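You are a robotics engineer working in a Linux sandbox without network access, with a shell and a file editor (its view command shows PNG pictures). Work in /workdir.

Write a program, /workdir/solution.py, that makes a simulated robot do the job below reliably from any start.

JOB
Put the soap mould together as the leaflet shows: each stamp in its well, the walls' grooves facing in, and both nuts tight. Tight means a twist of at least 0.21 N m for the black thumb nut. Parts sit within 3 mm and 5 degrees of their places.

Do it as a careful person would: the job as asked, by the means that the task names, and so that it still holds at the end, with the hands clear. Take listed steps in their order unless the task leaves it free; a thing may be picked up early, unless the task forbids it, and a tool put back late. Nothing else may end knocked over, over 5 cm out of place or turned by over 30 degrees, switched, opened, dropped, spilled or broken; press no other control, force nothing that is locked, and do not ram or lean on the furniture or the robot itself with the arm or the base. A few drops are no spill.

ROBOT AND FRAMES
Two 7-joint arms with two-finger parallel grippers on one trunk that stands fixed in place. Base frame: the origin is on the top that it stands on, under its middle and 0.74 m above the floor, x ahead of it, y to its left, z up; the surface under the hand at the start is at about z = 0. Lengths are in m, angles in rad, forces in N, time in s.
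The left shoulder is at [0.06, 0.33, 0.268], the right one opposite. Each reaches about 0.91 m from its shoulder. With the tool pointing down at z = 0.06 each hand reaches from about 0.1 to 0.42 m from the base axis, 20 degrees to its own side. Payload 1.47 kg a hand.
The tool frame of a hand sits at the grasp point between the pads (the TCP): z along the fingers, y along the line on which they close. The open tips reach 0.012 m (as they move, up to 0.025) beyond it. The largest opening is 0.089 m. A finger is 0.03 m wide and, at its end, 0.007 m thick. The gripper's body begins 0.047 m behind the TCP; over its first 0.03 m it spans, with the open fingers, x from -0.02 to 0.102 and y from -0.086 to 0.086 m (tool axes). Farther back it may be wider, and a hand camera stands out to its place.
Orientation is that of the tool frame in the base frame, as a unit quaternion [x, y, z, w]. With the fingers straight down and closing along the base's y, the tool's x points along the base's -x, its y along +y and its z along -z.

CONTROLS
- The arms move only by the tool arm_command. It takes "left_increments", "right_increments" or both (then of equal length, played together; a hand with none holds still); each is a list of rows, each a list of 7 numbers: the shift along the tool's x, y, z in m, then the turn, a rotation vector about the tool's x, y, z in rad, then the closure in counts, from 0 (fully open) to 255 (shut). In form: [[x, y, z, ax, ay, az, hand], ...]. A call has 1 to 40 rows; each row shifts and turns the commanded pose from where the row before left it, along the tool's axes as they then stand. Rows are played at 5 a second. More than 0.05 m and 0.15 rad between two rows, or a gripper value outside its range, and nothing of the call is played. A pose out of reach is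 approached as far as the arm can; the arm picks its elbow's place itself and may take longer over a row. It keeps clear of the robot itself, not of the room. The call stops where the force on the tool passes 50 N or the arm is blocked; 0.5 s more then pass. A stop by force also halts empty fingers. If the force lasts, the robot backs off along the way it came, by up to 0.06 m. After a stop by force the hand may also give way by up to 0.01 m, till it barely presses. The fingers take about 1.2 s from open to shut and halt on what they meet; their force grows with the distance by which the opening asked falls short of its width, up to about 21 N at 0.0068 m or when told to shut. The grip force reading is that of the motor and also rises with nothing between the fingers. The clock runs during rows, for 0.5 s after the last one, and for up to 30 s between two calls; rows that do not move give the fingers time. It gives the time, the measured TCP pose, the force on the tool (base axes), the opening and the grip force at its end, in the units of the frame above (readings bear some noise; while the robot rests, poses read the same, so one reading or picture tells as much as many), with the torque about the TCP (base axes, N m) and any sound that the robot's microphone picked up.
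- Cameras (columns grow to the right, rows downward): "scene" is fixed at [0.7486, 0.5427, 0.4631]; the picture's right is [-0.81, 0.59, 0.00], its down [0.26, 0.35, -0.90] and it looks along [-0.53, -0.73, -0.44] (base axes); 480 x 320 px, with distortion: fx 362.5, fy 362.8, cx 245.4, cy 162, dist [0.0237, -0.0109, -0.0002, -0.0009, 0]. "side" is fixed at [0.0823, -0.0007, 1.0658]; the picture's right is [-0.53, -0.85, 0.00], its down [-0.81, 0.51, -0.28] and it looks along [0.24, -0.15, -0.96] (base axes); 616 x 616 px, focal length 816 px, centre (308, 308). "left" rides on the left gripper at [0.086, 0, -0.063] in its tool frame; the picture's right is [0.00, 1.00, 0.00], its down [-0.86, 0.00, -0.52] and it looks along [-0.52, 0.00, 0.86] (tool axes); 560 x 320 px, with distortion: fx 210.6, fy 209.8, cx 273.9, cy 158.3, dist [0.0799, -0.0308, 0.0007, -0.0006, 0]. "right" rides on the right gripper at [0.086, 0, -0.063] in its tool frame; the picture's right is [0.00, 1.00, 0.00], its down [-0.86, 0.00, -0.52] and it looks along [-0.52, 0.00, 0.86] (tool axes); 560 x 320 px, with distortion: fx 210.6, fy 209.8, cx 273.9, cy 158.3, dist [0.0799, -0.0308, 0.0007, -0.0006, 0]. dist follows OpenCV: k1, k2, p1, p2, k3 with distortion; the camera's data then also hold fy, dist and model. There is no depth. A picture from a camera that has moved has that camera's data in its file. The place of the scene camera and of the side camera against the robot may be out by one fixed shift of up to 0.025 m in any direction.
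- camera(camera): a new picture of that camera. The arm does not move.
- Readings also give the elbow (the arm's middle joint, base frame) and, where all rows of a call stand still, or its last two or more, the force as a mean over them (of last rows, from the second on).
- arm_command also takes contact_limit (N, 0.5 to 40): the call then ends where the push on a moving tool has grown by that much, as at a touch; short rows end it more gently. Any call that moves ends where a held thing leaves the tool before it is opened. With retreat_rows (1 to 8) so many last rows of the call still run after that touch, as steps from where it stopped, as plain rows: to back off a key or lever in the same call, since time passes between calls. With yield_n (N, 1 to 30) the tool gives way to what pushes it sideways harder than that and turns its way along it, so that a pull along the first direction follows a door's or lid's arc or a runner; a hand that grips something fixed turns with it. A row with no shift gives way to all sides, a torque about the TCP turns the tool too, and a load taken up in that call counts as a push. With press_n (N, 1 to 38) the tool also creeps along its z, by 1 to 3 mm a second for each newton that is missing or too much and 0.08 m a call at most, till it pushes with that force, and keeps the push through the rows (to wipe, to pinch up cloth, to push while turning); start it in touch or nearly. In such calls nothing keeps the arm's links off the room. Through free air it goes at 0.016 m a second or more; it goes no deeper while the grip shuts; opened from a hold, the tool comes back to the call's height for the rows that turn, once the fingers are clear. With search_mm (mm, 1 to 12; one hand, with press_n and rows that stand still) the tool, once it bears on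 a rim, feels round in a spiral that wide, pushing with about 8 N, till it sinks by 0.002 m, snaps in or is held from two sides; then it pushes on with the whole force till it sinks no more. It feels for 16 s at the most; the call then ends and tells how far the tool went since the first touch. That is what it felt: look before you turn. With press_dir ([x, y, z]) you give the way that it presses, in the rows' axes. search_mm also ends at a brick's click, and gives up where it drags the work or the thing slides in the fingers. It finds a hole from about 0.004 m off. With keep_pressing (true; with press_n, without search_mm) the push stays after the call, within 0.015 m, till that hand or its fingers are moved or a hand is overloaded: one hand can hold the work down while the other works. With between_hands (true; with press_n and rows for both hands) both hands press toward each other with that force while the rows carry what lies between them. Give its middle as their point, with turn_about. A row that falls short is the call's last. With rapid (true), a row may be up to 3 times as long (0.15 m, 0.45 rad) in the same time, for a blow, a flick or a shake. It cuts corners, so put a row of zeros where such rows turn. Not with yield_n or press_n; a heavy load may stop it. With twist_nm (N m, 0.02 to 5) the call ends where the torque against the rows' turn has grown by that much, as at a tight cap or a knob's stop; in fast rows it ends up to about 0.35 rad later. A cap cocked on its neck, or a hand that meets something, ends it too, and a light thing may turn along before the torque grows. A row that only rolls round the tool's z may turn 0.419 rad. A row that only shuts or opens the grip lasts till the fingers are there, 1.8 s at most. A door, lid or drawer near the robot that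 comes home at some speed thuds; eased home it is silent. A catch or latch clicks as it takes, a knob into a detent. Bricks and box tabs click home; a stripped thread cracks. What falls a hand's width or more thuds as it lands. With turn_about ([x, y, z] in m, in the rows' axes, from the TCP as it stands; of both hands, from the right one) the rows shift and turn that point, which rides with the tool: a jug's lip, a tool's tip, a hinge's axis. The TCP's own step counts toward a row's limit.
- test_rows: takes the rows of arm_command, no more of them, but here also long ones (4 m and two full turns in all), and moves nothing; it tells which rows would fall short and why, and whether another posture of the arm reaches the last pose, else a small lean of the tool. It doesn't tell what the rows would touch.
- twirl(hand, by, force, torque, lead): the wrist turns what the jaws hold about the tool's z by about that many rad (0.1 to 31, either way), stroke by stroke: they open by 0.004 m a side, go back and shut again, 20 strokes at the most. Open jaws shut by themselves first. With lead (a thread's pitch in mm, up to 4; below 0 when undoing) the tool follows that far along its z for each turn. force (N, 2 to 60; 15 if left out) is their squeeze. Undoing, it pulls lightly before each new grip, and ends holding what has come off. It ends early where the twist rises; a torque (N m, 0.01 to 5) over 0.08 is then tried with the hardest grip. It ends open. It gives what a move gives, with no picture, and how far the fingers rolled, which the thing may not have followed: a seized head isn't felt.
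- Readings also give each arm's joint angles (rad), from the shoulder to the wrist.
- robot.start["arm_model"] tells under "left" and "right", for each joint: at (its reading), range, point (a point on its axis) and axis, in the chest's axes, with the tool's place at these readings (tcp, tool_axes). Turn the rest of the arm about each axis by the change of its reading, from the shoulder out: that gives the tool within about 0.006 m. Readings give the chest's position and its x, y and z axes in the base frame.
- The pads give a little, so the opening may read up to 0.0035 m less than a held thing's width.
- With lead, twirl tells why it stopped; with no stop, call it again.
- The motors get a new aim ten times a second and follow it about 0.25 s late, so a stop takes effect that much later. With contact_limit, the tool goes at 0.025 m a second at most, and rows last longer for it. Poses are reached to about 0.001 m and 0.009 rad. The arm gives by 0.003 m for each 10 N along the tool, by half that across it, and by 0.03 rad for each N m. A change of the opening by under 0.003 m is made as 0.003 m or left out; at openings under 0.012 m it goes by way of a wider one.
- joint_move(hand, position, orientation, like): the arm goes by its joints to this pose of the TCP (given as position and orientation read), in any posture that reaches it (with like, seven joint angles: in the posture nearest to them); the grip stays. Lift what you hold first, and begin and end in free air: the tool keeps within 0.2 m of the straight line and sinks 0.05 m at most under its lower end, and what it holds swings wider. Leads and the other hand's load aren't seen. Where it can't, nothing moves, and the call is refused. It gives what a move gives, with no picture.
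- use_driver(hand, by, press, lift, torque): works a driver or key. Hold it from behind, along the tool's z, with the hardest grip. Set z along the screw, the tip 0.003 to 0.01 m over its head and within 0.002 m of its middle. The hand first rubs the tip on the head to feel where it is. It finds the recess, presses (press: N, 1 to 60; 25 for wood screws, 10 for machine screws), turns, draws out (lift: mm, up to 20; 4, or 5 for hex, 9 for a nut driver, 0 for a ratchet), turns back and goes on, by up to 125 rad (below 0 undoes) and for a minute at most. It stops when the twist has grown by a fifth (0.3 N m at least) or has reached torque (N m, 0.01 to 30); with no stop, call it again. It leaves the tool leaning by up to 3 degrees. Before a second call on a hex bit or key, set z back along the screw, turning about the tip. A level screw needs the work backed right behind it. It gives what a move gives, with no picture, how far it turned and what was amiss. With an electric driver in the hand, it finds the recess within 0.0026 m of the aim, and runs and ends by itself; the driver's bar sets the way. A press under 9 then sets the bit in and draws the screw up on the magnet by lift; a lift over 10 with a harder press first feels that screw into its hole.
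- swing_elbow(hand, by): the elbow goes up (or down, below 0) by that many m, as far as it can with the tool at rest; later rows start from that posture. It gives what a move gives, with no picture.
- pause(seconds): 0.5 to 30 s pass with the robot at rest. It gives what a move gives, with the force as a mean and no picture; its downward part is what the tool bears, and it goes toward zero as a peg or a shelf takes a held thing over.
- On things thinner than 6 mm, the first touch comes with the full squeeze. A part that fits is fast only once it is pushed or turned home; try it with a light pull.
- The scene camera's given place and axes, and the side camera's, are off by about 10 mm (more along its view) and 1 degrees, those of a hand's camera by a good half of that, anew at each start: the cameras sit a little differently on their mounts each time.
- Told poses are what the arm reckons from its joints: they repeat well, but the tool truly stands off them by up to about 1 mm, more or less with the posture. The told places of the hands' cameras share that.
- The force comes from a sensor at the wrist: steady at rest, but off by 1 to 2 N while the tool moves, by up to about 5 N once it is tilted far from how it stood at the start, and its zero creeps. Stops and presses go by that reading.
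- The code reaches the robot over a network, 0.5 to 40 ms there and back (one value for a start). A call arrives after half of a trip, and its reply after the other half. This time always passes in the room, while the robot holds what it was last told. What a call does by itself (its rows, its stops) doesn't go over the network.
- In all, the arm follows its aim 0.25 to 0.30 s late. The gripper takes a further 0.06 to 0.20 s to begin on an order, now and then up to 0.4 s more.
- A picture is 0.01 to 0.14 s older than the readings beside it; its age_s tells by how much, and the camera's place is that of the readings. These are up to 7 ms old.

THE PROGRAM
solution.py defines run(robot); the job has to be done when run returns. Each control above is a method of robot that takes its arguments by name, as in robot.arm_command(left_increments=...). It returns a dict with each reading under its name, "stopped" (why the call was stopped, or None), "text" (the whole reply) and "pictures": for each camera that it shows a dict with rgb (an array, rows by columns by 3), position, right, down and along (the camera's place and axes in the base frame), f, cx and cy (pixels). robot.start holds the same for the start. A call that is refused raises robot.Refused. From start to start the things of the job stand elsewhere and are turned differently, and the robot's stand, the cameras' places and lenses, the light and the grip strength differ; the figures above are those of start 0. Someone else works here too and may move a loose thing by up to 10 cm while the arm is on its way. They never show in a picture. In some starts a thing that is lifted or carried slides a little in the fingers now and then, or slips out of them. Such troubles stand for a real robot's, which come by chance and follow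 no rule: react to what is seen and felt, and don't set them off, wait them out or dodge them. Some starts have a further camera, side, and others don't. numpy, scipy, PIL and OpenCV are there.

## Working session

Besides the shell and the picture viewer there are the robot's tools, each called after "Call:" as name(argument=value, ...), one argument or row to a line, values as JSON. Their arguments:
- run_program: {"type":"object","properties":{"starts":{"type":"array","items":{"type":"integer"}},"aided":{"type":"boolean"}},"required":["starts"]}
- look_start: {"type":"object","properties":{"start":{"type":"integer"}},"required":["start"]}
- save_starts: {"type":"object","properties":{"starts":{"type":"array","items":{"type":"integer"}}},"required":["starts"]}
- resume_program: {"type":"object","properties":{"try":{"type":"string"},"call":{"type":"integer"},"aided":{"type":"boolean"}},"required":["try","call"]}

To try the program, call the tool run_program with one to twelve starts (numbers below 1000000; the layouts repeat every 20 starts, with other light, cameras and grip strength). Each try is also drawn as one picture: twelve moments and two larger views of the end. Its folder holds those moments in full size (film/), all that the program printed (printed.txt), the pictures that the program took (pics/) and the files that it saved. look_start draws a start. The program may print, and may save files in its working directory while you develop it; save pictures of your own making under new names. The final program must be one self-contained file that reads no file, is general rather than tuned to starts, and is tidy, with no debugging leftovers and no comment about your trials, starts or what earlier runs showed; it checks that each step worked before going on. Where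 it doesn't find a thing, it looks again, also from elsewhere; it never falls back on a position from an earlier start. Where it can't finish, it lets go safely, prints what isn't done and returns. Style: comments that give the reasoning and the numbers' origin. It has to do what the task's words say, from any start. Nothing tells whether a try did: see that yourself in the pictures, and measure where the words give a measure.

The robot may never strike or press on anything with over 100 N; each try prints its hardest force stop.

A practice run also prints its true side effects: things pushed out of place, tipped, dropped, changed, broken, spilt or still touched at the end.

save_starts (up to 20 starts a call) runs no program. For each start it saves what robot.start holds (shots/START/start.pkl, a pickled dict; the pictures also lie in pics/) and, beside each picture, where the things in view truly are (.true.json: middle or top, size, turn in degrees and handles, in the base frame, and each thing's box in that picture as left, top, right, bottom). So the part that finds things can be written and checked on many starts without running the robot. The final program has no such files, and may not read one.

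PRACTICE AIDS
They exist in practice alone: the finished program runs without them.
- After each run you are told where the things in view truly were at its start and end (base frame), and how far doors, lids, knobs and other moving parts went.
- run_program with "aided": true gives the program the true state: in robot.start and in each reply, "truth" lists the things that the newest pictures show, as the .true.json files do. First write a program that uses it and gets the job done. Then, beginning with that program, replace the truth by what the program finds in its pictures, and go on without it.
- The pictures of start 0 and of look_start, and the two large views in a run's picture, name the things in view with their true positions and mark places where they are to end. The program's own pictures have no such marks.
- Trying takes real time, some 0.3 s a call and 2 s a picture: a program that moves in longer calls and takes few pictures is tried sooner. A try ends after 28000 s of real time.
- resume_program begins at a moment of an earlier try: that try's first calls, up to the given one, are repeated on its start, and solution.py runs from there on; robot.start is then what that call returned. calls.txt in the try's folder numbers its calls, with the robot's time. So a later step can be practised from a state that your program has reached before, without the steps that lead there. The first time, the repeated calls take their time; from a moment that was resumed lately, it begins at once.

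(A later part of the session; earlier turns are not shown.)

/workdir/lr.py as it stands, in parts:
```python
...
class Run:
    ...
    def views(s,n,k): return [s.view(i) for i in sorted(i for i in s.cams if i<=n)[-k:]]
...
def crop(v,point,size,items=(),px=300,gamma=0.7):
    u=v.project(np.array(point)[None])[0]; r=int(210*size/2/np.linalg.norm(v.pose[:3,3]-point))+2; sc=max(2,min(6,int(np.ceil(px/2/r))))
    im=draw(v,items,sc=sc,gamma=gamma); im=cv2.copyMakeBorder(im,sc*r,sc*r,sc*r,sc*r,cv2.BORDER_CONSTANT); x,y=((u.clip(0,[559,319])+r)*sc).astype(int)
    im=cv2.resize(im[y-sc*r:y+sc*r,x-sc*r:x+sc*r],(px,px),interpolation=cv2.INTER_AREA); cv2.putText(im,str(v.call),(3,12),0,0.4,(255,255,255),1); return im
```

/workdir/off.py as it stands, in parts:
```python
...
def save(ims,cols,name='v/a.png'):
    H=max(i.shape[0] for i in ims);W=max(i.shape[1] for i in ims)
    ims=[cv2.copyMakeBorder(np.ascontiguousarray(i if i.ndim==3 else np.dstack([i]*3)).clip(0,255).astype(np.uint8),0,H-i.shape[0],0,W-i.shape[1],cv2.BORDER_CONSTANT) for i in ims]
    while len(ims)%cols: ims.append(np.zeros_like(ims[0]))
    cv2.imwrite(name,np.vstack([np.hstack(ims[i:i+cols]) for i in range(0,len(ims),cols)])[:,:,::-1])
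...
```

Call:
run_program(
  starts=[166,171,172,173,174,175,176,178],
  aided=true,
)

```text
start 166: the program ran to its end; ended at 1934 s after 1020 calls; force stops 0; side effects: none; picture: runs/024_start166/film.png
truly, at the start (base frame, m): soap mould base middle [0.37, -0.01, 0.047], turned -92.0 degrees; long wall middle [0.216, 0.173, 0.028], turned 117.0 degrees; short wall middle [0.386, 0.359, 0.028], turned 90.0 degrees; cross divider middle [0.438, 0.362, 0.028], turned -90.0 degrees; long wall middle [0.36, 0.348, 0.028], turned -88.0 degrees; short wall middle [0.386, 0.231, 0.028], turned 90.0 degrees; cross divider middle [0.438, 0.228, 0.028], turned -90.0 degrees; long divider middle [0.334, 0.295, 0.028], turned -90.0 degrees; lavender stamp middle [0.228, -0.297, 0.015], turned 15.0 degrees; lavender stamp middle [0.289, -0.204, 0.015], turned 82.0 degrees; pine stamp middle [0.379, -0.216, 0.015], turned -90.0 degrees; pine stamp middle [0.379, -0.286, 0.015], turned -90.0 degrees; honey stamp middle [0.516, -0.254, 0.011], turned 77.0 degrees; honey stamp middle [0.451, -0.286, 0.015], turned -90.0 degrees; clamp bar middle [0.35, -0.349, 0.022], turned 0.0 degrees; black thumb nut middle [0.283, -0.441, 0.009], turned -59.0 degrees
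truly, at the end (base frame, m): soap mould base middle [0.37, -0.01, 0.047], turned -92.0 degrees; long wall middle [0.313, -0.007, 0.053], turned 88.0 degrees; short wall middle [0.366, -0.106, 0.053], turned -2.0 degrees; cross divider middle [0.372, 0.022, 0.053], turned 178.0 degrees; long wall middle [0.427, -0.012, 0.053], turned 88.0 degrees; short wall middle [0.374, 0.087, 0.053], turned 178.0 degrees; cross divider middle [0.369, -0.04, 0.053], turned -2.0 degrees; long divider middle [0.37, -0.009, 0.053], turned -92.0 degrees; lavender stamp middle [0.4, 0.051, 0.035], turned 28.0 degrees; lavender stamp middle [0.346, 0.053, 0.035], turned 155.0 degrees; pine stamp middle [0.343, -0.009, 0.035], turned -107.0 degrees; pine stamp middle [0.397, -0.011, 0.035], turned -47.0 degrees; honey stamp middle [0.395, -0.073, 0.035], turned 48.0 degrees; honey stamp middle [0.341, -0.071, 0.035], turned -47.0 degrees; clamp bar middle [0.371, -0.009, 0.079], turned 88.0 degrees; black thumb nut middle [0.375, 0.122, 0.094], turned 47.0 degrees
Trying again: the long wall slipped out of the fingers.
Trying again: the long divider slipped out of the fingers.
Trying again: the long divider slipped out of the fingers.
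Trying again: the fingers did not get the long divider.
Trying again: the fingers did not get the long divider.
Trying again: the fingers did not get the long divider.
Trying again: the fingers did not get the long divider.
The mould is together and both nuts are tight.

start 171: the program ran to its end; ended at 2102 s after 1116 calls; force stops 0; side effects: none; picture: runs/024_start171/film.png
truly, at the start (base frame, m): soap mould base middle [0.274, -0.112, 0.047], turned 179.0 degrees; long wall middle [0.18, 0.245, 0.028], turned 90.0 degrees; short wall middle [0.336, 0.309, 0.028], turned 90.0 degrees; cross divider middle [0.388, 0.312, 0.028], turned -90.0 degrees; long wall middle [0.232, 0.245, 0.028], turned 90.0 degrees; short wall middle [0.336, 0.181, 0.028], turned 90.0 degrees; cross divider middle [0.388, 0.178, 0.028], turned -90.0 degrees; long divider middle [0.284, 0.245, 0.028], turned -90.0 degrees; lavender stamp middle [0.256, -0.337, 0.015], turned 69.0 degrees; lavender stamp middle [0.227, -0.486, 0.007], turned -152.0 degrees; pine stamp middle [0.329, -0.266, 0.015], turned -90.0 degrees; pine stamp middle [0.347, -0.338, 0.015], turned -23.0 degrees; honey stamp middle [0.401, -0.266, 0.015], turned -90.0 degrees; honey stamp middle [0.401, -0.336, 0.015], turned -90.0 degrees; clamp bar middle [0.3, -0.399, 0.022], turned 0.0 degrees; black thumb nut middle [0.163, -0.24, 0.017], turned -107.0 degrees
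truly, at the end (base frame, m): soap mould base middle [0.274, -0.112, 0.047], turned 179.0 degrees; long wall middle [0.274, -0.055, 0.053], turned 179.0 degrees; short wall middle [0.37, -0.114, 0.053], turned 89.0 degrees; cross divider middle [0.243, -0.112, 0.053], turned -91.0 degrees; long wall middle [0.273, -0.169, 0.053], turned -1.0 degrees; short wall middle [0.178, -0.11, 0.053], turned -91.0 degrees; cross divider middle [0.304, -0.112, 0.053], turned -91.0 degrees; long divider middle [0.274, -0.112, 0.053], turned -1.0 degrees; lavender stamp middle [0.213, -0.084, 0.035], turned 8.0 degrees; lavender stamp middle [0.211, -0.138, 0.035], turned -63.0 degrees; pine stamp middle [0.273, -0.139, 0.035], turned -61.0 degrees; pine stamp middle [0.274, -0.085, 0.035], turned 36.0 degrees; honey stamp middle [0.335, -0.14, 0.035], turned 41.0 degrees; honey stamp middle [0.336, -0.086, 0.035], turned -76.0 degrees; clamp bar middle [0.274, -0.112, 0.079], turned -1.0 degrees; black thumb nut middle [0.406, -0.114, 0.094], turned 136.0 degrees
Trying again: the honey stamp slipped out of the fingers.
Trying again: the honey stamp is no longer where it was.
Trying again: the honey stamp does not sit right.
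Trying again: the honey stamp slipped out of the fingers.
Trying again: the cross divider slipped out of the fingers.
Trying again: the cross divider slipped out of the fingers.
Trying again: the fingers did not get the cross divider.
The mould is together and both nuts are tight.

start 172: the program ran to its end; ended at 2344 s after 1420 calls; force stops 0; side effects: none; picture: runs/024_start172/film.png
truly, at the start (base frame, m): soap mould base middle [0.305, -0.06, 0.047], turned -90.0 degrees; long wall middle [0.18, 0.245, 0.028], turned 90.0 degrees; short wall middle [0.439, 0.335, 0.02], turned 87.0 degrees; cross divider middle [0.388, 0.312, 0.028], turned -90.0 degrees; long wall middle [0.232, 0.245, 0.028], turned 90.0 degrees; short wall middle [0.336, 0.181, 0.028], turned 90.0 degrees; cross divider middle [0.388, 0.178, 0.028], turned -90.0 degrees; long divider middle [0.284, 0.245, 0.028], turned -90.0 degrees; lavender stamp middle [0.251, -0.48, 0.007], turned 146.0 degrees; lavender stamp middle [0.269, -0.312, 0.015], turned 150.0 degrees; pine stamp middle [0.329, -0.266, 0.015], turned -90.0 degrees; pine stamp middle [0.347, -0.345, 0.015], turned 171.0 degrees; honey stamp middle [0.401, -0.266, 0.015], turned -90.0 degrees; honey stamp middle [0.419, -0.349, 0.015], turned -162.0 degrees; clamp bar middle [0.3, -0.399, 0.022], turned 0.0 degrees; black thumb nut middle [0.166, -0.256, 0.017], turned -26.0 degrees
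truly, at the end (base frame, m): soap mould base middle [0.305, -0.06, 0.047], turned -90.0 degrees; long wall middle [0.248, -0.059, 0.053], turned -90.0 degrees; short wall middle [0.305, -0.156, 0.053], turned 0.0 degrees; cross divider middle [0.305, -0.09, 0.053], turned 0.0 degrees; long wall middle [0.362, -0.06, 0.053], turned 90.0 degrees; short wall middle [0.305, 0.037, 0.053], turned -180.0 degrees; cross divider middle [0.304, -0.028, 0.053], turned 0.0 degrees; long divider middle [0.305, -0.059, 0.053], turned -90.0 degrees; lavender stamp middle [0.332, 0.002, 0.035], turned -124.0 degrees; lavender stamp middle [0.278, 0.002, 0.035], turned -104.0 degrees; pine stamp middle [0.333, -0.06, 0.035], turned -30.0 degrees; pine stamp middle [0.278, -0.06, 0.035], turned -84.0 degrees; honey stamp middle [0.278, -0.123, 0.035], turned -52.0 degrees; honey stamp middle [0.332, -0.122, 0.035], turned -148.0 degrees; clamp bar middle [0.305, -0.059, 0.079], turned 90.0 degrees; black thumb nut middle [0.305, -0.192, 0.094], turned 24.0 degrees
Trying again: the lavender stamp slipped out of the fingers.
Trying again: the lavender stamp does not sit right.
Trying again: the long divider slipped out of the fingers.
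Trying again: the cross divider slipped out of the fingers.
Trying again: the cross divider slipped out of the fingers.
Trying again: the cross divider slipped out of the fingers.
Trying again: the fingers did not get the cross divider.
Trying again: the fingers did not get the cross divider.
Trying again: the fingers did not get the cross divider.
Trying again: the fingers did not get the cross divider.
Trying again: the clamp bar slipped out of the fingers.
Trying again: the thumb nut lies otherwise than it seemed.
Trying again: there is no way to take the thumb nut where it lies.
Giving up: a thumb nut is nowhere to be seen. Not fitted: 1 x thumb nut.

start 173: the program ran to its end; ended at 2086 s after 1143 calls; force stops 0; side effects: none; picture: runs/024_start173/film.png
truly, at the start (base frame, m): soap mould base middle [0.37, -0.056, 0.047], turned -91.0 degrees; long wall middle [0.236, 0.226, 0.028], turned -98.0 degrees; short wall middle [0.386, 0.309, 0.028], turned 90.0 degrees; cross divider middle [0.438, 0.312, 0.028], turned -90.0 degrees; long wall middle [0.282, 0.245, 0.028], turned 90.0 degrees; short wall middle [0.386, 0.181, 0.028], turned 90.0 degrees; cross divider middle [0.438, 0.178, 0.028], turned -90.0 degrees; long divider middle [0.334, 0.245, 0.028], turned -90.0 degrees; lavender stamp middle [0.307, -0.266, 0.015], turned -90.0 degrees; lavender stamp middle [0.235, -0.214, 0.007], turned -57.0 degrees; pine stamp middle [0.379, -0.266, 0.015], turned -90.0 degrees; pine stamp middle [0.388, -0.324, 0.015], turned -69.0 degrees; honey stamp middle [0.449, -0.253, 0.015], turned -91.0 degrees; honey stamp middle [0.451, -0.336, 0.015], turned -90.0 degrees; clamp bar middle [0.35, -0.399, 0.022], turned 0.0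 degrees; black thumb nut middle [0.353, -0.485, 0.009], turned 67.0 degrees
truly, at the end (base frame, m): soap mould base middle [0.37, -0.056, 0.047], turned -91.0 degrees; long wall middle [0.313, -0.055, 0.053], turned -91.0 degrees; short wall middle [0.372, 0.04, 0.053], turned 180.0 degrees; cross divider middle [0.371, -0.025, 0.053], turned 179.0 degrees; long wall middle [0.428, -0.057, 0.053], turned 89.0 degrees; short wall middle [0.369, -0.152, 0.053], turned 179.0 degrees; cross divider middle [0.37, -0.087, 0.053], turned -1.0 degrees; long divider middle [0.371, -0.056, 0.053], turned -91.0 degrees; lavender stamp middle [0.344, 0.006, 0.035], turned 30.0 degrees; lavender stamp middle [0.397, 0.005, 0.035], turned -103.0 degrees; pine stamp middle [0.343, -0.056, 0.035], turned -29.0 degrees; pine stamp middle [0.397, -0.056, 0.035], turned -24.0 degrees; honey stamp middle [0.343, -0.117, 0.035], turned -91.0 degrees; honey stamp middle [0.397, -0.117, 0.035], turned -150.0 degrees; clamp bar middle [0.37, -0.056, 0.079], turned 90.0 degrees; black thumb nut middle [0.371, 0.076, 0.094], turned 178.0 degrees
Trying again: the pine stamp slipped out of the fingers.
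Trying again: the short wall slipped out of the fingers.
Trying again: the short wall slipped out of the fingers.
Trying again: the cross divider is no longer where it was.
Trying again: the cross divider slipped out of the fingers.
The mould is together and both nuts are tight.

start 174: the program ran to its end; ended at 2009 s after 1102 calls; force stops 0; side effects: none; picture: runs/024_start174/film.png
truly, at the start (base frame, m): soap mould base middle [0.337, -0.185, 0.047], turned 179.0 degrees; long wall middle [0.263, 0.074, 0.028], turned 179.0 degrees; short wall middle [0.467, 0.276, 0.028], turned 99.0 degrees; cross divider middle [0.438, 0.262, 0.028], turned -90.0 degrees; long wall middle [0.282, 0.195, 0.028], turned 90.0 degrees; short wall middle [0.386, 0.131, 0.028], turned 90.0 degrees; cross divider middle [0.438, 0.128, 0.028], turned -90.0 degrees; long divider middle [0.334, 0.195, 0.028], turned -90.0 degrees; lavender stamp middle [0.307, -0.316, 0.015], turned -90.0 degrees; lavender stamp middle [0.292, -0.382, 0.015], turned 89.0 degrees; pine stamp middle [0.379, -0.316, 0.015], turned -90.0 degrees; pine stamp middle [0.379, -0.386, 0.015], turned -90.0 degrees; honey stamp middle [0.512, -0.36, 0.012], turned 90.0 degrees; honey stamp middle [0.433, -0.4, 0.015], turned -152.0 degrees; clamp bar middle [0.263, -0.48, 0.013], turned -3.0 degrees; black thumb nut middle [0.235, -0.316, 0.017], turned -90.0 degrees
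truly, at the end (base frame, m): soap mould base middle [0.337, -0.185, 0.047], turned 179.0 degrees; long wall middle [0.338, -0.128, 0.053], turned 179.0 degrees; short wall middle [0.434, -0.187, 0.053], turned 89.0 degrees; cross divider middle [0.307, -0.185, 0.053], turned -91.0 degrees; long wall middle [0.336, -0.242, 0.053], turned -1.0 degrees; short wall middle [0.241, -0.183, 0.053], turned -91.0 degrees; cross divider middle [0.368, -0.185, 0.053], turned -91.0 degrees; long divider middle [0.337, -0.185, 0.053], turned -1.0 degrees; lavender stamp middle [0.276, -0.211, 0.035], turned -62.0 degrees; lavender stamp middle [0.276, -0.157, 0.035], turned 138.0 degrees; pine stamp middle [0.338, -0.158, 0.035], turned -61.0 degrees; pine stamp middle [0.337, -0.212, 0.035], turned -31.0 degrees; honey stamp middle [0.399, -0.213, 0.035], turned 33.0 degrees; honey stamp middle [0.4, -0.159, 0.035], turned -169.0 degrees; clamp bar middle [0.337, -0.185, 0.079], turned -1.0 degrees; black thumb nut middle [0.469, -0.188, 0.093], turned -134.0 degrees
Trying again: the lavender stamp is no longer where it was.
Trying again: the cross divider slipped out of the fingers.
Trying again: the clamp bar slipped out of the fingers.
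Trying again: the clamp bar slipped out of the fingers.
Trying again: the thumb nut is no longer where it was.
Trying again: the thumb nut slipped out of the fingers.
The mould is together and both nuts are tight.

start 175: the program ran to its end; ended at 2000 s after 1117 calls; force stops 0; side effects: none; picture: runs/024_start175/film.png
truly, at the start (base frame, m): soap mould base middle [0.328, -0.01, 0.047], turned -13.0 degrees; long wall middle [0.23, 0.295, 0.028], turned 90.0 degrees; short wall middle [0.386, 0.359, 0.028], turned 90.0 degrees; cross divider middle [0.438, 0.362, 0.028], turned -90.0 degrees; long wall middle [0.282, 0.295, 0.028], turned 90.0 degrees; short wall middle [0.468, 0.343, 0.028], turned 98.0 degrees; cross divider middle [0.438, 0.228, 0.028], turned -90.0 degrees; long divider middle [0.334, 0.295, 0.028], turned -90.0 degrees; lavender stamp middle [0.334, -0.438, 0.007], turned 137.0 degrees; lavender stamp middle [0.309, -0.221, 0.015], turned 60.0 degrees; pine stamp middle [0.379, -0.193, 0.015], turned 107.0 degrees; pine stamp middle [0.379, -0.286, 0.015], turned -90.0 degrees; honey stamp middle [0.514, -0.29, 0.012], turned -178.0 degrees; honey stamp middle [0.451, -0.286, 0.015], turned -90.0 degrees; clamp bar middle [0.35, -0.349, 0.022], turned 0.0 degrees; black thumb nut middle [0.253, -0.437, 0.009], turned -44.0 degrees
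truly, at the end (base frame, m): soap mould base middle [0.328, -0.009, 0.047], turned -13.0 degrees; long wall middle [0.316, -0.065, 0.053], turned -12.0 degrees; short wall middle [0.422, -0.03, 0.053], turned 77.0 degrees; cross divider middle [0.298, -0.003, 0.053], turned 78.0 degrees; long wall middle [0.34, 0.046, 0.053], turned 167.0 degrees; short wall middle [0.234, 0.011, 0.053], turned -102.0 degrees; cross divider middle [0.358, -0.016, 0.053], turned -102.0 degrees; long divider middle [0.328, -0.01, 0.053], turned -13.0 degrees; lavender stamp middle [0.273, 0.03, 0.035], turned -85.0 degrees; lavender stamp middle [0.261, -0.022, 0.035], turned -5.0 degrees; pine stamp middle [0.333, 0.017, 0.035], turned 124.0 degrees; pine stamp middle [0.322, -0.036, 0.035], turned -82.0 degrees; honey stamp middle [0.394, 0.003, 0.035], turned 168.0 degrees; honey stamp middle [0.383, -0.049, 0.035], turned 120.0 degrees; clamp bar middle [0.329, -0.01, 0.079], turned -13.0 degrees; black thumb nut middle [0.199, 0.019, 0.094], turned 93.0 degrees
Trying again: the lavender stamp slipped out of the fingers.
Trying again: the pine stamp slipped out of the fingers.
Trying again: the honey stamp is no longer where it was.
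Trying again: the honey stamp slipped out of the fingers.
Trying again: the honey stamp slipped out of the fingers.
Trying again: the short wall slipped out of the fingers.
Trying again: the short wall slipped out of the fingers.
Trying again: the nut is not tight.
The mould is together and both nuts are tight.

start 176: the program ran to its end; ended at 2283 s after 1094 calls; force stops 0; side effects: none; picture: runs/024_start176/film.png
truly, at the start (base frame, m): soap mould base middle [0.281, -0.088, 0.047], turned -180.0 degrees; long wall middle [0.173, 0.143, 0.028], turned -82.0 degrees; short wall middle [0.461, 0.321, 0.005], turned 85.0 degrees; cross divider middle [0.398, 0.318, 0.028], turned -89.0 degrees; long wall middle [0.244, 0.247, 0.028], turned 91.0 degrees; short wall middle [0.349, 0.186, 0.028], turned 91.0 degrees; cross divider middle [0.401, 0.184, 0.028], turned -89.0 degrees; long divider middle [0.296, 0.249, 0.028], turned -89.0 degrees; lavender stamp middle [0.169, -0.28, 0.015], turned -176.0 degrees; lavender stamp middle [0.183, -0.226, 0.012], turned -84.0 degrees; pine stamp middle [0.329, -0.228, 0.013], turned 45.0 degrees; pine stamp middle [0.329, -0.336, 0.015], turned -90.0 degrees; honey stamp middle [0.415, -0.224, 0.012], turned -142.0 degrees; honey stamp middle [0.401, -0.336, 0.015], turned -90.0 degrees; clamp bar middle [0.3, -0.399, 0.022], turned 0.0 degrees; black thumb nut middle [0.245, -0.475, 0.009], turned -148.0 degrees
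truly, at the end (base frame, m): soap mould base middle [0.281, -0.089, 0.047], turned -180.0 degrees; long wall middle [0.281, -0.146, 0.053], turned 0.0 degrees; short wall middle [0.377, -0.088, 0.053], turned 90.0 degrees; cross divider middle [0.25, -0.089, 0.053], turned -90.0 degrees; long wall middle [0.281, -0.031, 0.053], turned -180.0 degrees; short wall middle [0.185, -0.09, 0.053], turned -90.0 degrees; cross divider middle [0.312, -0.089, 0.053], turned 90.0 degrees; long divider middle [0.281, -0.089, 0.053], turned 0.0 degrees; lavender stamp middle [0.343, -0.06, 0.035], turned 154.0 degrees; lavender stamp middle [0.343, -0.116, 0.035], turned -32.0 degrees; pine stamp middle [0.281, -0.115, 0.035], turned 4.0 degrees; pine stamp middle [0.28, -0.062, 0.035], turned -45.0 degrees; honey stamp middle [0.219, -0.062, 0.035], turned -81.0 degrees; honey stamp middle [0.219, -0.116, 0.035], turned -55.0 degrees; clamp bar middle [0.281, -0.089, 0.079], turned 0.0 degrees; black thumb nut middle [0.149, -0.089, 0.093], turned -13.0 degrees
Trying again: the short wall slipped out of the fingers.
Trying again: there is no way to take the short wall where it lies.
Trying again: there is no way to take the short wall where it lies.
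Trying again: there is no way to take the short wall where it lies.
Trying again: there is no way to take the short wall where it lies.
Trying again: the short wall slipped out of the fingers.
Trying again: the cross divider slipped out of the fingers.
Trying again: the cross divider slipped out of the fingers.
Trying again: the cross divider slipped out of the fingers.
Trying again: the fingers did not get the cross divider.
Trying again: the fingers did not get the cross divider.
The mould is together and both nuts are tight.

start 178: the program ran to its end; ended at 1508 s after 831 calls; force stops 0; side effects: none; picture: runs/024_start178/film.png
truly, at the start (base frame, m): soap mould base middle [0.305, -0.06, 0.047], turned -90.0 degrees; long wall middle [0.18, 0.245, 0.028], turned 90.0 degrees; short wall middle [0.44, 0.233, 0.02], turned 90.0 degrees; cross divider middle [0.388, 0.312, 0.028], turned -90.0 degrees; long wall middle [0.232, 0.245, 0.028], turned 90.0 degrees; short wall middle [0.365, 0.249, 0.028], turned -86.0 degrees; cross divider middle [0.388, 0.178, 0.028], turned -90.0 degrees; long divider middle [0.284, 0.245, 0.028], turned -90.0 degrees; lavender stamp middle [0.245, -0.468, 0.007], turned -6.0 degrees; lavender stamp middle [0.254, -0.319, 0.015], turned -82.0 degrees; pine stamp middle [0.329, -0.266, 0.015], turned -90.0 degrees; pine stamp middle [0.329, -0.336, 0.015], turned -90.0 degrees; honey stamp middle [0.423, -0.229, 0.013], turned -82.0 degrees; honey stamp middle [0.401, -0.336, 0.015], turned -90.0 degrees; clamp bar middle [0.3, -0.399, 0.022], turned 0.0 degrees; black thumb nut middle [0.203, -0.23, 0.013], turned 172.0 degrees
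truly, at the end (base frame, m): soap mould base middle [0.305, -0.06, 0.047], turned -90.0 degrees; long wall middle [0.248, -0.06, 0.053], turned -90.0 degrees; short wall middle [0.305, 0.036, 0.053], turned 180.0 degrees; cross divider middle [0.305, -0.091, 0.053], turned 0.0 degrees; long wall middle [0.362, -0.061, 0.053], turned 90.0 degrees; short wall middle [0.305, -0.156, 0.053], turned 0.0 degrees; cross divider middle [0.306, -0.029, 0.053], turned 0.0 degrees; long divider middle [0.305, -0.06, 0.053], turned -90.0 degrees; lavender stamp middle [0.332, 0.002, 0.035], turned 74.0 degrees; lavender stamp middle [0.278, 0.001, 0.035], turned -127.0 degrees; pine stamp middle [0.278, -0.06, 0.035], turned -30.0 degrees; pine stamp middle [0.332, -0.06, 0.035], turned -45.0 degrees; honey stamp middle [0.332, -0.122, 0.035], turned 144.0 degrees; honey stamp middle [0.278, -0.123, 0.035], turned -45.0 degrees; clamp bar middle [0.304, -0.06, 0.079], turned 90.0 degrees; black thumb nut middle [0.305, 0.072, 0.093], turned -179.0 degrees
Trying again: the lavender stamp slipped out of the fingers.
The mould is together and both nuts are tight.
```

```bash
cd /workdir; rm -f inject.txt; ls runs/024_start172; grep -n -E "INJECT|MISHAP|SOUND" runs/024_start172/dev.txt; tail -70 runs/024_start172/dev.txt | cut -c1-220
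```

```text
calls.txt
dev.txt
film
film.png
log.pkl
pics
printed.txt
solution.py
41:133 INJECT 0.0351 0.32
42:136 MISHAP the lavender stamp slipped out of the fingers <271.7 -210.2 132.1|r0.0 p-0.0 y0.1>
61:186 MISHAP the lavender stamp does not sit right 
217:608 INJECT 0.0041 0.0695
218:611 MISHAP the long divider slipped out of the fingers <284.2 223.6 145.2|r-0.2 p0.1 y-90.2>
253:715 INJECT 0.0041 -0.14
254:717 MISHAP the cross divider slipped out of the fingers <387.2 312.2 145.4|r-0.2 p0.0 y-90.2>
263:747 MISHAP the cross divider slipped out of the fingers <387.3 283.8 59.4|r0.2 p-0.0 y-90.0>
272:780 MISHAP the cross divider slipped out of the fingers <395.7 227.6 148.1|r-8.4 p0.1 y-75.7>
281:813 MISHAP the fingers did not get the cross divider 
290:834 MISHAP the fingers did not get the cross divider 
299:875 MISHAP the fingers did not get the cross divider 
312:911 MISHAP the fingers did not get the cross divider 
335:984 INJECT 0.0140 -0.0117
336:986 MISHAP the clamp bar slipped out of the fingers <298.3 -398.5 131.4|r180.0 p0.0 y-0.1>
358:1048 MISHAP the thumb nut lies otherwise than it seemed 
375:1146 MISHAP there is no way to take the thumb nut where it lies 
1024   rubbed 0.0009 [0.1 -0.0 16.0]m [-0.16 -0.26 -0.03] [20.0 40.0 0.0]m
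1025   feed [0.1 -0.0 -0.4]m [-0.60 0.07 1.58] [-30.0 10.0 0.0]m True
1036   check clamp bar <0.0 0.5 -0.1|r-2.3 p0.2 y-0.1> 0.63 524.00
1042   refresh thumb nut <274.6 -217.5 12.4|r-3.3 p-1.9 y-0.0> 0.40 121.43
1042 found thumb nut 1 <273.5 -221.8 23.6|r-113.6 p-1.6 y-2.5> 0.51
1042   measure thumb nut <274.0 -221.5 24.4|r113.0 p-0.0 y178.2> 0.48 -> <274.6 -223.4 16.7|r-63.6 p-0.4 y179.6> 0.46
1042 direct thumb nut right <14.1 0.0 19.4|r180.0 p36.0 y-0.0> 0.0480 7.11 [0.17 -0.35 0.00 3.07 1.01 0.57 -2.30] 4.24
1048   last look [-1.7 0.7 0.7]m 0.36 95.65
1048   measure thumb nut <276.6 -223.7 19.4|r67.1 p-0.0 y0.1> 0.40 -> <276.6 -225.3 14.5|r-90.0 p0.0 y1.3> 0.32
1048 MISHAP the thumb nut lies otherwise than it seemed 
1054 no view <177.7 -231.0 141.7|r180.0 p-0.0 y63.3>
1057   measure thumb nut <166.4 -255.9 16.5|r2.7 p-0.0 y-83.9> 0.69 -> <166.1 -255.9 16.6|r0.0 p0.0 y-83.9> 0.67
1057 direct thumb nut right <0.9 0.0 21.8|r180.0 p24.0 y-0.0> 0.0480 6.30 [0.38 -0.47 0.00 3.09 0.19 0.92 0.24] 2.44
1063   last look [-0.1 -0.2 -0.2]m 0.62 124.16
1063   measure thumb nut <166.1 -256.0 16.4|r1.9 p-0.0 y-80.7> 0.66 -> <166.0 -256.1 16.6|r0.0 p0.0 y-80.7> 0.65
1065   last look [0.4 -0.2 0.3]m 0.67 128.37
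1065   measure thumb nut <166.2 -256.1 16.6|r1.5 p-0.0 y-86.7> 0.65 -> <166.0 -256.1 16.6|r0.0 p0.0 y-86.7> 0.64
1068   shut 0.0300 [0.75 -0.12 0.29] [-0.03 0.09 0.00]
1073   in hand [0.72 -0.28 0.02] [0.72 -0.32 0.02] [0.72 -0.28 0.02]
1073   base <-0.0 0.6 -0.0|r0.0 p-0.0 y0.1> 0.68 75.60 0.68
1075   in hand [0.73 -0.24 0.01] [0.50 0.11 0.01] [0.73 -0.24 0.01]
1076   feed [0.1 0.2 -0.5]m [-0.64 -0.09 1.22] [0.00 0.12 -0.02] True
1129   twirl 37.48 [0.5 -0.2 -8.1]m [0.14 -0.14 -0.23] [0.48 -0.49 0.03 2.85 0.02 0.78 -0.70] the twist at the wrist rose to the torque asked for
1140   check thumb nut <0.5 0.5 -0.4|r-0.9 p-0.1 y0.0> 0.64 313.58
1146   refresh thumb nut <277.3 -228.5 12.3|r-86.8 p0.0 y-179.7> 0.55 66.59
1146   measure thumb nut <276.4 -228.4 11.7|r87.2 p-0.0 y-0.4> 0.66 -> <273.9 -228.2 14.5|r-90.0 p0.0 y-0.1> 0.48
1146 MISHAP there is no way to take the thumb nut where it lies 
1158 found thumb nut 1
1170 found thumb nut 1 <341.4 -78.6 46.3|r13.6 p7.8 y-42.2> 0.45
1176   refresh thumb nut <341.6 -78.7 46.3|r13.9 p8.2 y-42.1> 0.39 352.15
1176 found thumb nut 1
1188 found thumb nut 1
1200 found thumb nut 1
1245 fixture [np.float64(0.84), np.float64(0.49), np.float64(0.47)] [np.float64(0.7), np.float64(0.47), np.float64(0.29), np.float64(0.31), np.float64(0.29), np.float64(0.27)] <288.7 246.3 8.2|r0.2 p0.1 y-0.2>
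1245 fixture [np.float64(0.83), np.float64(0.52), np.float64(0.51)] [np.float64(0.84), np.float64(0.72), np.float64(0.41), np.float64(0.42), np.float64(0.36), np.float64(0.36)] <299.6 -331.7 7.7|r0.1 p-0.0 y-0.1>
1245 fixture [np.float64(0.67), np.float64(0.58), np.float64(0.57)] [np.float64(0.62), np.float64(0.63), np.float64(0.36), np.float64(0.36), np.float64(0.37), np.float64(0.36)] <259.1 470.5 70.5|r-0.1 p-0.0 y179.8>
1245 found thumb nut 1 <73.0 -34.4 11.6|r-124.4 p1.1 y-88.5> 0.46
1251   refresh thumb nut <72.9 -34.6 10.2|r52.8 p1.0 y-88.6> 0.19 159.40
1251 found thumb nut 1 <215.4 -90.7 27.1|r-120.6 p0.8 y91.5> 0.46
1251 no view <220.2 -88.1 155.4|r180.0 p-10.0 y29.0>
1257   refresh thumb nut <215.6 -90.9 26.7|r59.7 p0.6 y91.1> 0.11 129.50
1257 found thumb nut 1 <172.9 -242.3 14.6|r40.8 p0.8 y0.9> 0.72
1261 no view <184.2 -217.1 140.0|r180.0 p-0.0 y65.8>
1262 no view <215.1 -237.3 142.9|r180.0 p-10.0 y65.8>
1265   refresh thumb nut <172.1 -241.9 14.8|r37.3 p-1.7 y-1.1> 0.27 157.01
1265 found thumb nut 1
1309 fixture [np.float64(0.85), np.float64(0.51), np.float64(0.48)] [np.float64(0.73), np.float64(0.48), np.float64(0.35), np.float64(0.36), np.float64(0.3), np.float64(0.31)] <288.6 245.8 8.3|r0.1 p0.1 y-0.1>
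1309 fixture [np.float64(0.84), np.float64(0.49), np.float64(0.48)] [np.float64(0.83), np.float64(0.71), np.float64(0.5), np.float64(0.5), np.float64(0.53), np.float64(0.5)] <299.5 -332.0 7.7|r0.1 p0.0 y-0.1>
1309 fixture [np.float64(0.64), np.float64(0.59), np.float64(0.58)] [np.float64(0.35), np.float64(0.35), np.float64(0.33), np.float64(0.33), np.float64(0.4), np.float64(0.4)] <307.4 -66.7 70.8|r-0.1 p0.1 y-90.2>
1309 found thumb nut 1 <267.5 -222.9 18.0|r58.9 p13.1 y-25.2> 0.40
1315   refresh thumb nut <268.1 -222.5 21.7|r56.7 p11.6 y-27.6> 0.32 153.40
1315 found thumb nut 1
1327 found thumb nut 1
1339 found thumb nut 1
1347 no view <242.4 260.9 157.1|r180.0 p-15.0 y20.0>
1370 no view <242.4 -260.9 157.1|r180.0 p-15.0 y-20.0>
1385 fixture [np.float64(0.83), np.float64(0.51), np.float64(0.47)] [np.float64(0.75), np.float64(0.47), np.float64(0.3), np.float64(0.31), np.float64(0.28), np.float64(0.32)] <288.7 245.7 8.1|r0.1 p0.2 y-0.2>
1385 fixture [np.float64(0.79), np.float64(0.49), np.float64(0.46)] [np.float64(0.86), np.float64(0.72), np.float64(0.41), np.float64(0.41), np.float64(0.54), np.float64(0.54)] <299.7 -332.1 7.9|r0.2 p0.0 y-0.1>
1385 fixture [np.float64(0.58), np.float64(0.57), np.float64(0.56)] [np.float64(0.34), np.float64(0.34), 0.0, 0.0, np.float64(0.39), np.float64(0.39)] <307.3 -66.8 71.5|r-0.2 p0.1 y-90.3>
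1385 found thumb nut 1 <76.2 -11.7 25.3|r-127.3 p-1.6 y-92.4> 0.55
1391   refresh thumb nut <75.7 -8.9 27.4|r-126.5 p-1.1 y-91.8> 0.29 192.78
1391 found thumb nut 1
1396 no view <88.3 1.3 166.4|r180.0 p-8.0 y47.1>
1403 no view <60.4 -19.8 166.4|r180.0 p-8.0 y-152.9>
1403 no view <38.0 -31.2 161.1|r180.0 p2.0 y-152.9>
1406 found thumb nut 1 <156.4 -168.4 84.0|r-128.9 p-0.1 y-0.1> 0.48
1413   refresh thumb nut <157.1 -170.0 82.8|r56.2 p-0.3 y-0.3> 0.26 242.22
1413 found thumb nut 1 <141.7 -305.2 9.1|r87.8 p-0.0 y88.9> 0.45
1419   refresh thumb nut <141.5 -306.8 11.5|r89.3 p-0.0 y87.5> 0.0429 158.79
1419 found thumb nut 1 <216.3 -403.5 18.6|r-74.9 p-0.3 y90.6> 0.51
```

View /workdir/runs/024_start172/film.png

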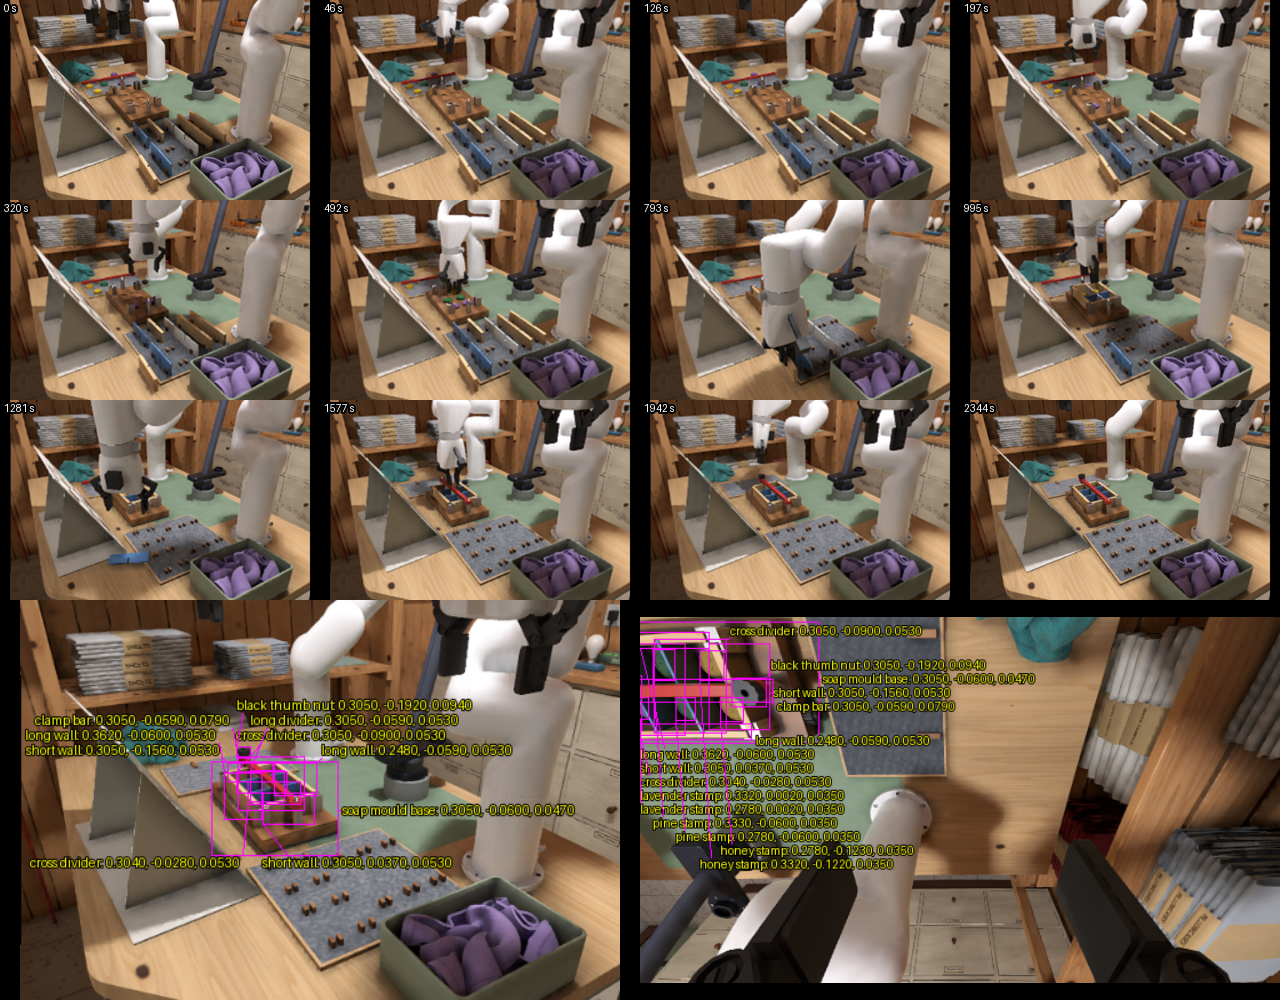

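```bash
cd /workdir; cat lr.py; grep -n "thumb nut" runs/024_start172/dev.txt | head -5; sed -n 36,64p runs/024_start172/dev.txt | cut -c1-200; sed -n 330,358p runs/024_start172/dev.txt | cut -c1-200
```

```text
# light loader: run -> Job with mounts/bases/fixtures, lazily made views, truth by call
from sv import *
import main,pickle,sys,time
dev.quiet=True
class Run:
    def __init__(s,run,upto=10**9,fixtures=False):
        s.d=glob.glob(f'/workdir/runs/{run}*')[0]; s.log=dev.read(s.d,upto); s.lines=open(s.d+'/dev.txt').read().splitlines()
        class R:
            start=s.log[0][2]
        s.J=J=Job(R()); s.H={h.name:h for h in J.hands}; s.cams={}; st={}
        for l in s.lines:
            m=re.match(r'\d+ base (\w+) '+pat+r' .* mount '+pat,l)
            if m:
                b=P(m.groups()[1:7]); s.H[m.group(1)].mount=P(m.groups()[7:]); J.bases[s.H[m.group(1)]]=b
            m=re.match(r'(\d+) leaflet '+pat,l)
            if m: J.leaflet=moved(LEAFLET.boxes,P(m.groups()[1:])); s.first=int(m.group(1))
        for i,(name,kw,r) in enumerate(s.log):
            for k in s.H:
                if k+'_opening' in r: st[k]=r[k+'_opening'],shift(*r[k+'_position'])
            if name=='camera': s.cams[i]=(kw['camera'],*st[kw['camera']])
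        F=[P(m.groups()) for l in s.lines for m in [re.search(r'fixture .*'+pat,l)] if m][:3]
        if F: J.boards=moved(RACK.boxes,F[0])+moved(TRAY.boxes,F[1]); J.bin=moved(BIN.boxes,F[2])
    def view(s,i):
        n,o,p=s.cams[i]; h=s.H[n]; h.opening=o; h.pose=p; v=View(s.log[i][2]['pictures'][n],h); v.raw=s.log[i][2]['pictures'][n]['rgb']; v.call=i; return v
    def views(s,n,k): return [s.view(i) for i in sorted(i for i in s.cams if i<=n)[-k:]]
    def truth(s,n,name):
        for i in range(n,-1,-1):
            t=[t for t in s.log[i][2].get('truth',[]) if name in t['name']]
            if t: return i,[(np.round(np.array(x['centre'])*1000).tolist(),x['yaw'],x.get('tilt')) for x in t]
    def state(s,n):
        """seated and loose things as the program had them (roughly) at call n"""
        K={k.name:k for k in KINDS}; J=s.J; J.seated=[]; J.loose=[]; b=J.bases[J.hands[0]]; T={}
        for i in range(n+1):
            tr=s.log[i][2].get('truth',[])
            for name in {t['name'] for t in tr}:
                now=[t for t in tr if t['name']==name]
                old=[t for t in T.get(name,[]) if all(np.linalg.norm(np.subtract(t['centre'],u['centre']))>0.02 for u in now)]
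                T[name]=(now+old)[:1 if name in('long divider','clamp bar') else 2]
        s.T=T
        for name,ts in T.items():
            k=NUT if 'nut' in name else K.get(name)
            for t in ts if k else ():
                q=[q for q in k.seats if np.linalg.norm((b@q)[:3,3]-t['centre'])<0.003]
                if q: J.seated.append(Thing(k,q[0]))
                elif not t.get('tilt'): J.loose.append(Thing(k,shift(*t['centre'])@turn(EZ,t['yaw']*DEG)))
        return J
def crop(v,point,size,items=(),px=300,gamma=0.7):
    u=v.project(np.array(point)[None])[0]; r=int(210*size/2/np.linalg.norm(v.pose[:3,3]-point))+2; sc=max(2,min(6,int(np.ceil(px/2/r))))
    im=draw(v,items,sc=sc,gamma=gamma); im=cv2.copyMakeBorder(im,sc*r,sc*r,sc*r,sc*r,cv2.BORDER_CONSTANT); x,y=((u.clip(0,[559,319])+r)*sc).astype(int)
    im=cv2.resize(im[y-sc*r:y+sc*r,x-sc*r:x+sc*r],(px,px),interpolation=cv2.INTER_AREA); cv2.putText(im,str(v.call),(3,12),0,0.4,(255,255,255),1); return im
18:76 found thumb nut 2 <259.5 -237.5 16.5|r1.4 p-1.1 y-0.0> 0.73 <165.3 -255.7 16.3|r1.1 p-1.0 y-0.0> 0.66
44:155   refresh thumb nut <261.2 -237.8 19.8|r-0.2 p-1.8 y-0.0> 0.15 461.67
46:155 found thumb nut 1
62:198 found thumb nut 1
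63:210 found thumb nut 1 <416.5 -202.4 71.6|r-129.2 p-0.2 y-0.3> 0.47
126   last look [-0.2 0.1 0.5]m 0.80 99.45
126   measure lavender stamp <268.9 -311.8 15.8|r2.7 p-0.0 y80.9> 0.76 -> <269.1 -311.8 16.2|r2.5 p-0.3 y80.8> 0.76
128   last look [-1.2 -0.4 -1.5]m 0.63 103.40
128   measure lavender stamp <268.8 -311.9 15.6|r2.7 p-0.0 y87.8> 0.70 -> <269.1 -311.9 16.1|r2.4 p-0.3 y87.7> 0.68
131   shut 0.0351 [-0.23 0.07 0.51] [-0.02 -0.05 0.01]
133 INJECT 0.0351 0.32
136 MISHAP the lavender stamp slipped out of the fingers <271.7 -210.2 132.1|r0.0 p-0.0 y0.1>
149 found lavender stamp 1 <271.1 -243.0 10.0|r-16.4 p-6.0 y0.9> 0.59
155   refresh thumb nut <261.2 -237.8 19.8|r-0.2 p-1.8 y-0.0> 0.15 461.67
155   refresh lavender stamp <271.7 -243.0 11.5|r-16.4 p-6.4 y1.0> 0.49 405.72
155 found thumb nut 1
155   measure lavender stamp <271.7 -242.9 11.6|r17.6 p-0.0 y-157.8> 0.49 -> <271.8 -242.9 12.3|r17.4 p-0.0 y-157.8> 0.49
155   relief [1.21 1.30 1.71 1.40 0.90 0.69]
155 direct lavender stamp right <-5.3 0.0 24.9|r180.0 p-12.0 y0.0> 0.0540 6.24 [0.67 -0.45 -0.35 3.11 -0.58 0.46 -0.83] 1.47
161   last look [0.8 -1.1 1.3]m 0.40 87.43
161   measure lavender stamp <271.8 -242.7 12.3|r16.7 p-0.0 y-157.9> 0.45 -> <271.8 -242.8 12.1|r16.9 p-0.1 y-157.9> 0.45
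163   last look [0.0 0.4 -1.4]m 0.36 99.00
163   measure lavender stamp <271.8 -242.3 12.1|r14.7 p-0.0 y-154.9> 0.43 -> <271.7 -242.3 11.5|r15.0 p-0.1 y-154.9> 0.43
166   shut 0.0372 [-0.21 -0.22 0.14] [0.00 -0.06 0.02]
171   in hand [0.30 0.22 -0.00] [0.37 5.56 -0.00] [0.30 0.22 -0.00]
171   base <0.2 0.1 -0.1|r-0.0 p-0.0 y0.0> 0.78 361.10 0.78
173   in hand [0.29 -0.01 0.00] [0.39 8.77 0.00] [0.29 -0.01 0.00]
174   feed [0.0 0.2 -0.3]m [-0.34 -0.30 0.54] [30.0 -40.0 -10.0]m True
186   check lavender stamp <-0.0 -0.8 -4.3|r-2.2 p3.0 y-0.0> 0.33 179.43
186   relief [1.19 2.16 1.33]
186 MISHAP the lavender stamp does not sit right 
198 found thumb nut 1
210 found thumb nut 1 <416.5 -202.4 71.6|r-129.2 p-0.2 y-0.3> 0.47
217   refresh lavender stamp <277.8 1.2 30.4|r5.7 p-0.0 y35.7> 0.39 107.14
977   last look [0.4 -0.2 0.1]m 0.85 141.54
977   measure clamp bar <299.5 -398.7 21.8|r-0.6 p0.0 y-0.1> 0.78 -> <299.4 -398.7 21.7|r-0.0 p0.0 y-0.1> 0.77
979   last look [0.5 -0.3 -0.3]m 0.82 147.87
979   measure clamp bar <299.5 -398.8 21.9|r-0.2 p0.0 y-0.1> 0.76 -> <299.4 -398.8 21.8|r-0.0 p0.0 y-0.1> 0.76
982   shut 0.0140 [0.42 0.08 0.07] [-10.0 -10.0 0.0]m
984 INJECT 0.0140 -0.0117
986 MISHAP the clamp bar slipped out of the fingers <298.3 -398.5 131.4|r180.0 p0.0 y-0.1>
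999 found clamp bar 1 <298.8 -399.4 21.7|r4.2 p-0.1 y179.2> 0.76
1005   measure clamp bar <298.7 -399.5 21.7|r4.4 p-0.1 y179.3> 0.75 -> <298.6 -399.1 21.7|r0.0 p-0.0 y179.2> 0.73
1005 direct clamp bar right <0.0 0.0 20.1|r180.0 p-0.0 y0.0> 0.0320 0.64 [-0.28 -0.34 0.00 3.02 -0.00 0.46 -0.27] 1.01
1010   last look [0.2 -0.1 -0.1]m 0.87 141.81
1010   measure clamp bar <298.7 -399.4 21.7|r4.0 p-0.1 y179.3> 0.76 -> <298.6 -399.1 21.7|r0.0 p-0.0 y179.2> 0.74
1012   last look [0.4 -0.2 -0.2]m 0.80 148.19
1012   measure clamp bar <298.7 -399.4 21.7|r3.2 p-0.1 y179.3> 0.75 -> <298.6 -399.1 21.7|r0.0 p-0.0 y179.2> 0.74
1015   shut 0.0140 [0.52 0.15 0.16] [-0.01 0.18 0.00]
1020   in hand [0.69 0.00 0.01] [0.70 0.25 0.00] [0.80 2.74 2.95]
1020   base <-0.1 0.5 -0.0|r0.0 p-0.0 y0.0> 0.66 58.70 0.66
1022   in hand [0.73 -0.01 0.01] [0.71 0.19 0.00] [0.75 1.60 2.62]
1023   feed [0.5 0.5 18.3]m [0.00 -1.03 0.38] [0.10 0.09 0.01] True
1024   rubbed 0.0009 [0.1 -0.0 16.0]m [-0.16 -0.26 -0.03] [20.0 40.0 0.0]m
1025   feed [0.1 -0.0 -0.4]m [-0.60 0.07 1.58] [-30.0 10.0 0.0]m True
1036   check clamp bar <0.0 0.5 -0.1|r-2.3 p0.2 y-0.1> 0.63 524.00
1042   refresh thumb nut <274.6 -217.5 12.4|r-3.3 p-1.9 y-0.0> 0.40 121.43
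1042 found thumb nut 1 <273.5 -221.8 23.6|r-113.6 p-1.6 y-2.5> 0.51
1042   measure thumb nut <274.0 -221.5 24.4|r113.0 p-0.0 y178.2> 0.48 -> <274.6 -223.4 16.7|r-63.6 p-0.4 y179.6> 0.46
1042 direct thumb nut right <14.1 0.0 19.4|r180.0 p36.0 y-0.0> 0.0480 7.11 [0.17 -0.35 0.00 3.07 1.01 0.57 -2.30] 4.24
1048   last look [-1.7 0.7 0.7]m 0.36 95.65
1048   measure thumb nut <276.6 -223.7 19.4|r67.1 p-0.0 y0.1> 0.40 -> <276.6 -225.3 14.5|r-90.0 p0.0 y1.3> 0.32
1048 MISHAP the thumb nut lies otherwise than it seemed 
```

```bash
cd /workdir; export OMP_NUM_THREADS=1 OPENBLAS_NUM_THREADS=1; sed -n 64,75p runs/024_start172/dev.txt | cut -c1-200; grep -n "nut" runs/024_start172/dev.txt | sed -n 5,14p | cut -c1-200; cat > t40.py <<'E'
from lr import *
R=Run('024_start172',1210)
out=[]
p=np.array([.274,-.223,.012])
for n,k in ((155,2),(1042,2),(1048,1),(1146,2),(1158,4)):
    for v in R.views(n,k): out.append(crop(v,p,0.12,px=320))
save(out,4)
E
python t40.py
```

```text
217   refresh lavender stamp <277.8 1.2 30.4|r5.7 p-0.0 y35.7> 0.39 107.14
217 found lavender stamp 1
229 found lavender stamp 1 <269.6 7.1 39.5|r10.3 p2.4 y46.0> 0.76
235   measure lavender stamp <269.6 7.1 39.5|r12.3 p-0.0 y61.3> 0.76 -> <269.5 7.1 38.9|r11.5 p-0.1 y61.3> 0.74
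235   relief [1.49 1.52 0.48 2.03 1.57 1.58]
235 direct lavender stamp left <0.0 0.0 23.5|r180.0 p-0.0 y0.0> 0.0540 1.70 [0.95 0.15 0.00 2.37 0.12 0.81 0.36] 1.00
240   last look [-0.4 0.6 -0.5]m 0.73 79.37
240   measure lavender stamp <269.5 7.2 39.5|r12.7 p-0.0 y61.3> 0.74 -> <269.5 7.3 39.0|r12.2 p-0.4 y61.2> 0.73
242   last look [0.2 -0.5 0.9]m 0.76 99.86
242   measure lavender stamp <269.5 7.1 39.6|r13.2 p-0.0 y61.9> 0.74 -> <269.4 7.2 39.2|r12.9 p-0.0 y61.9> 0.73
245   shut 0.0356 [-0.33 0.06 0.55] [-0.02 -0.05 0.00]
250   in hand [0.60 -0.26 -0.01] [0.61 -0.32 -0.00] [0.60 -0.26 -0.01]
63:210 found thumb nut 1 <416.5 -202.4 71.6|r-129.2 p-0.2 y-0.3> 0.47
109:345   refresh thumb nut <415.7 -202.7 71.4|r52.4 p1.3 y1.7> 0.0125 231.99
110:345 found thumb nut 1
130:392 found thumb nut 1 <273.6 -215.7 10.5|r-0.3 p-3.0 y0.0> 0.45
352:1042   refresh thumb nut <274.6 -217.5 12.4|r-3.3 p-1.9 y-0.0> 0.40 121.43
353:1042 found thumb nut 1 <273.5 -221.8 23.6|r-113.6 p-1.6 y-2.5> 0.51
354:1042   measure thumb nut <274.0 -221.5 24.4|r113.0 p-0.0 y178.2> 0.48 -> <274.6 -223.4 16.7|r-63.6 p-0.4 y179.6> 0.46
355:1042 direct thumb nut right <14.1 0.0 19.4|r180.0 p36.0 y-0.0> 0.0480 7.11 [0.17 -0.35 0.00 3.07 1.01 0.57 -2.30] 4.24
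357:1048   measure thumb nut <276.6 -223.7 19.4|r67.1 p-0.0 y0.1> 0.40 -> <276.6 -225.3 14.5|r-90.0 p0.0 y1.3> 0.32
358:1048 MISHAP the thumb nut lies otherwise than it seemed 
```

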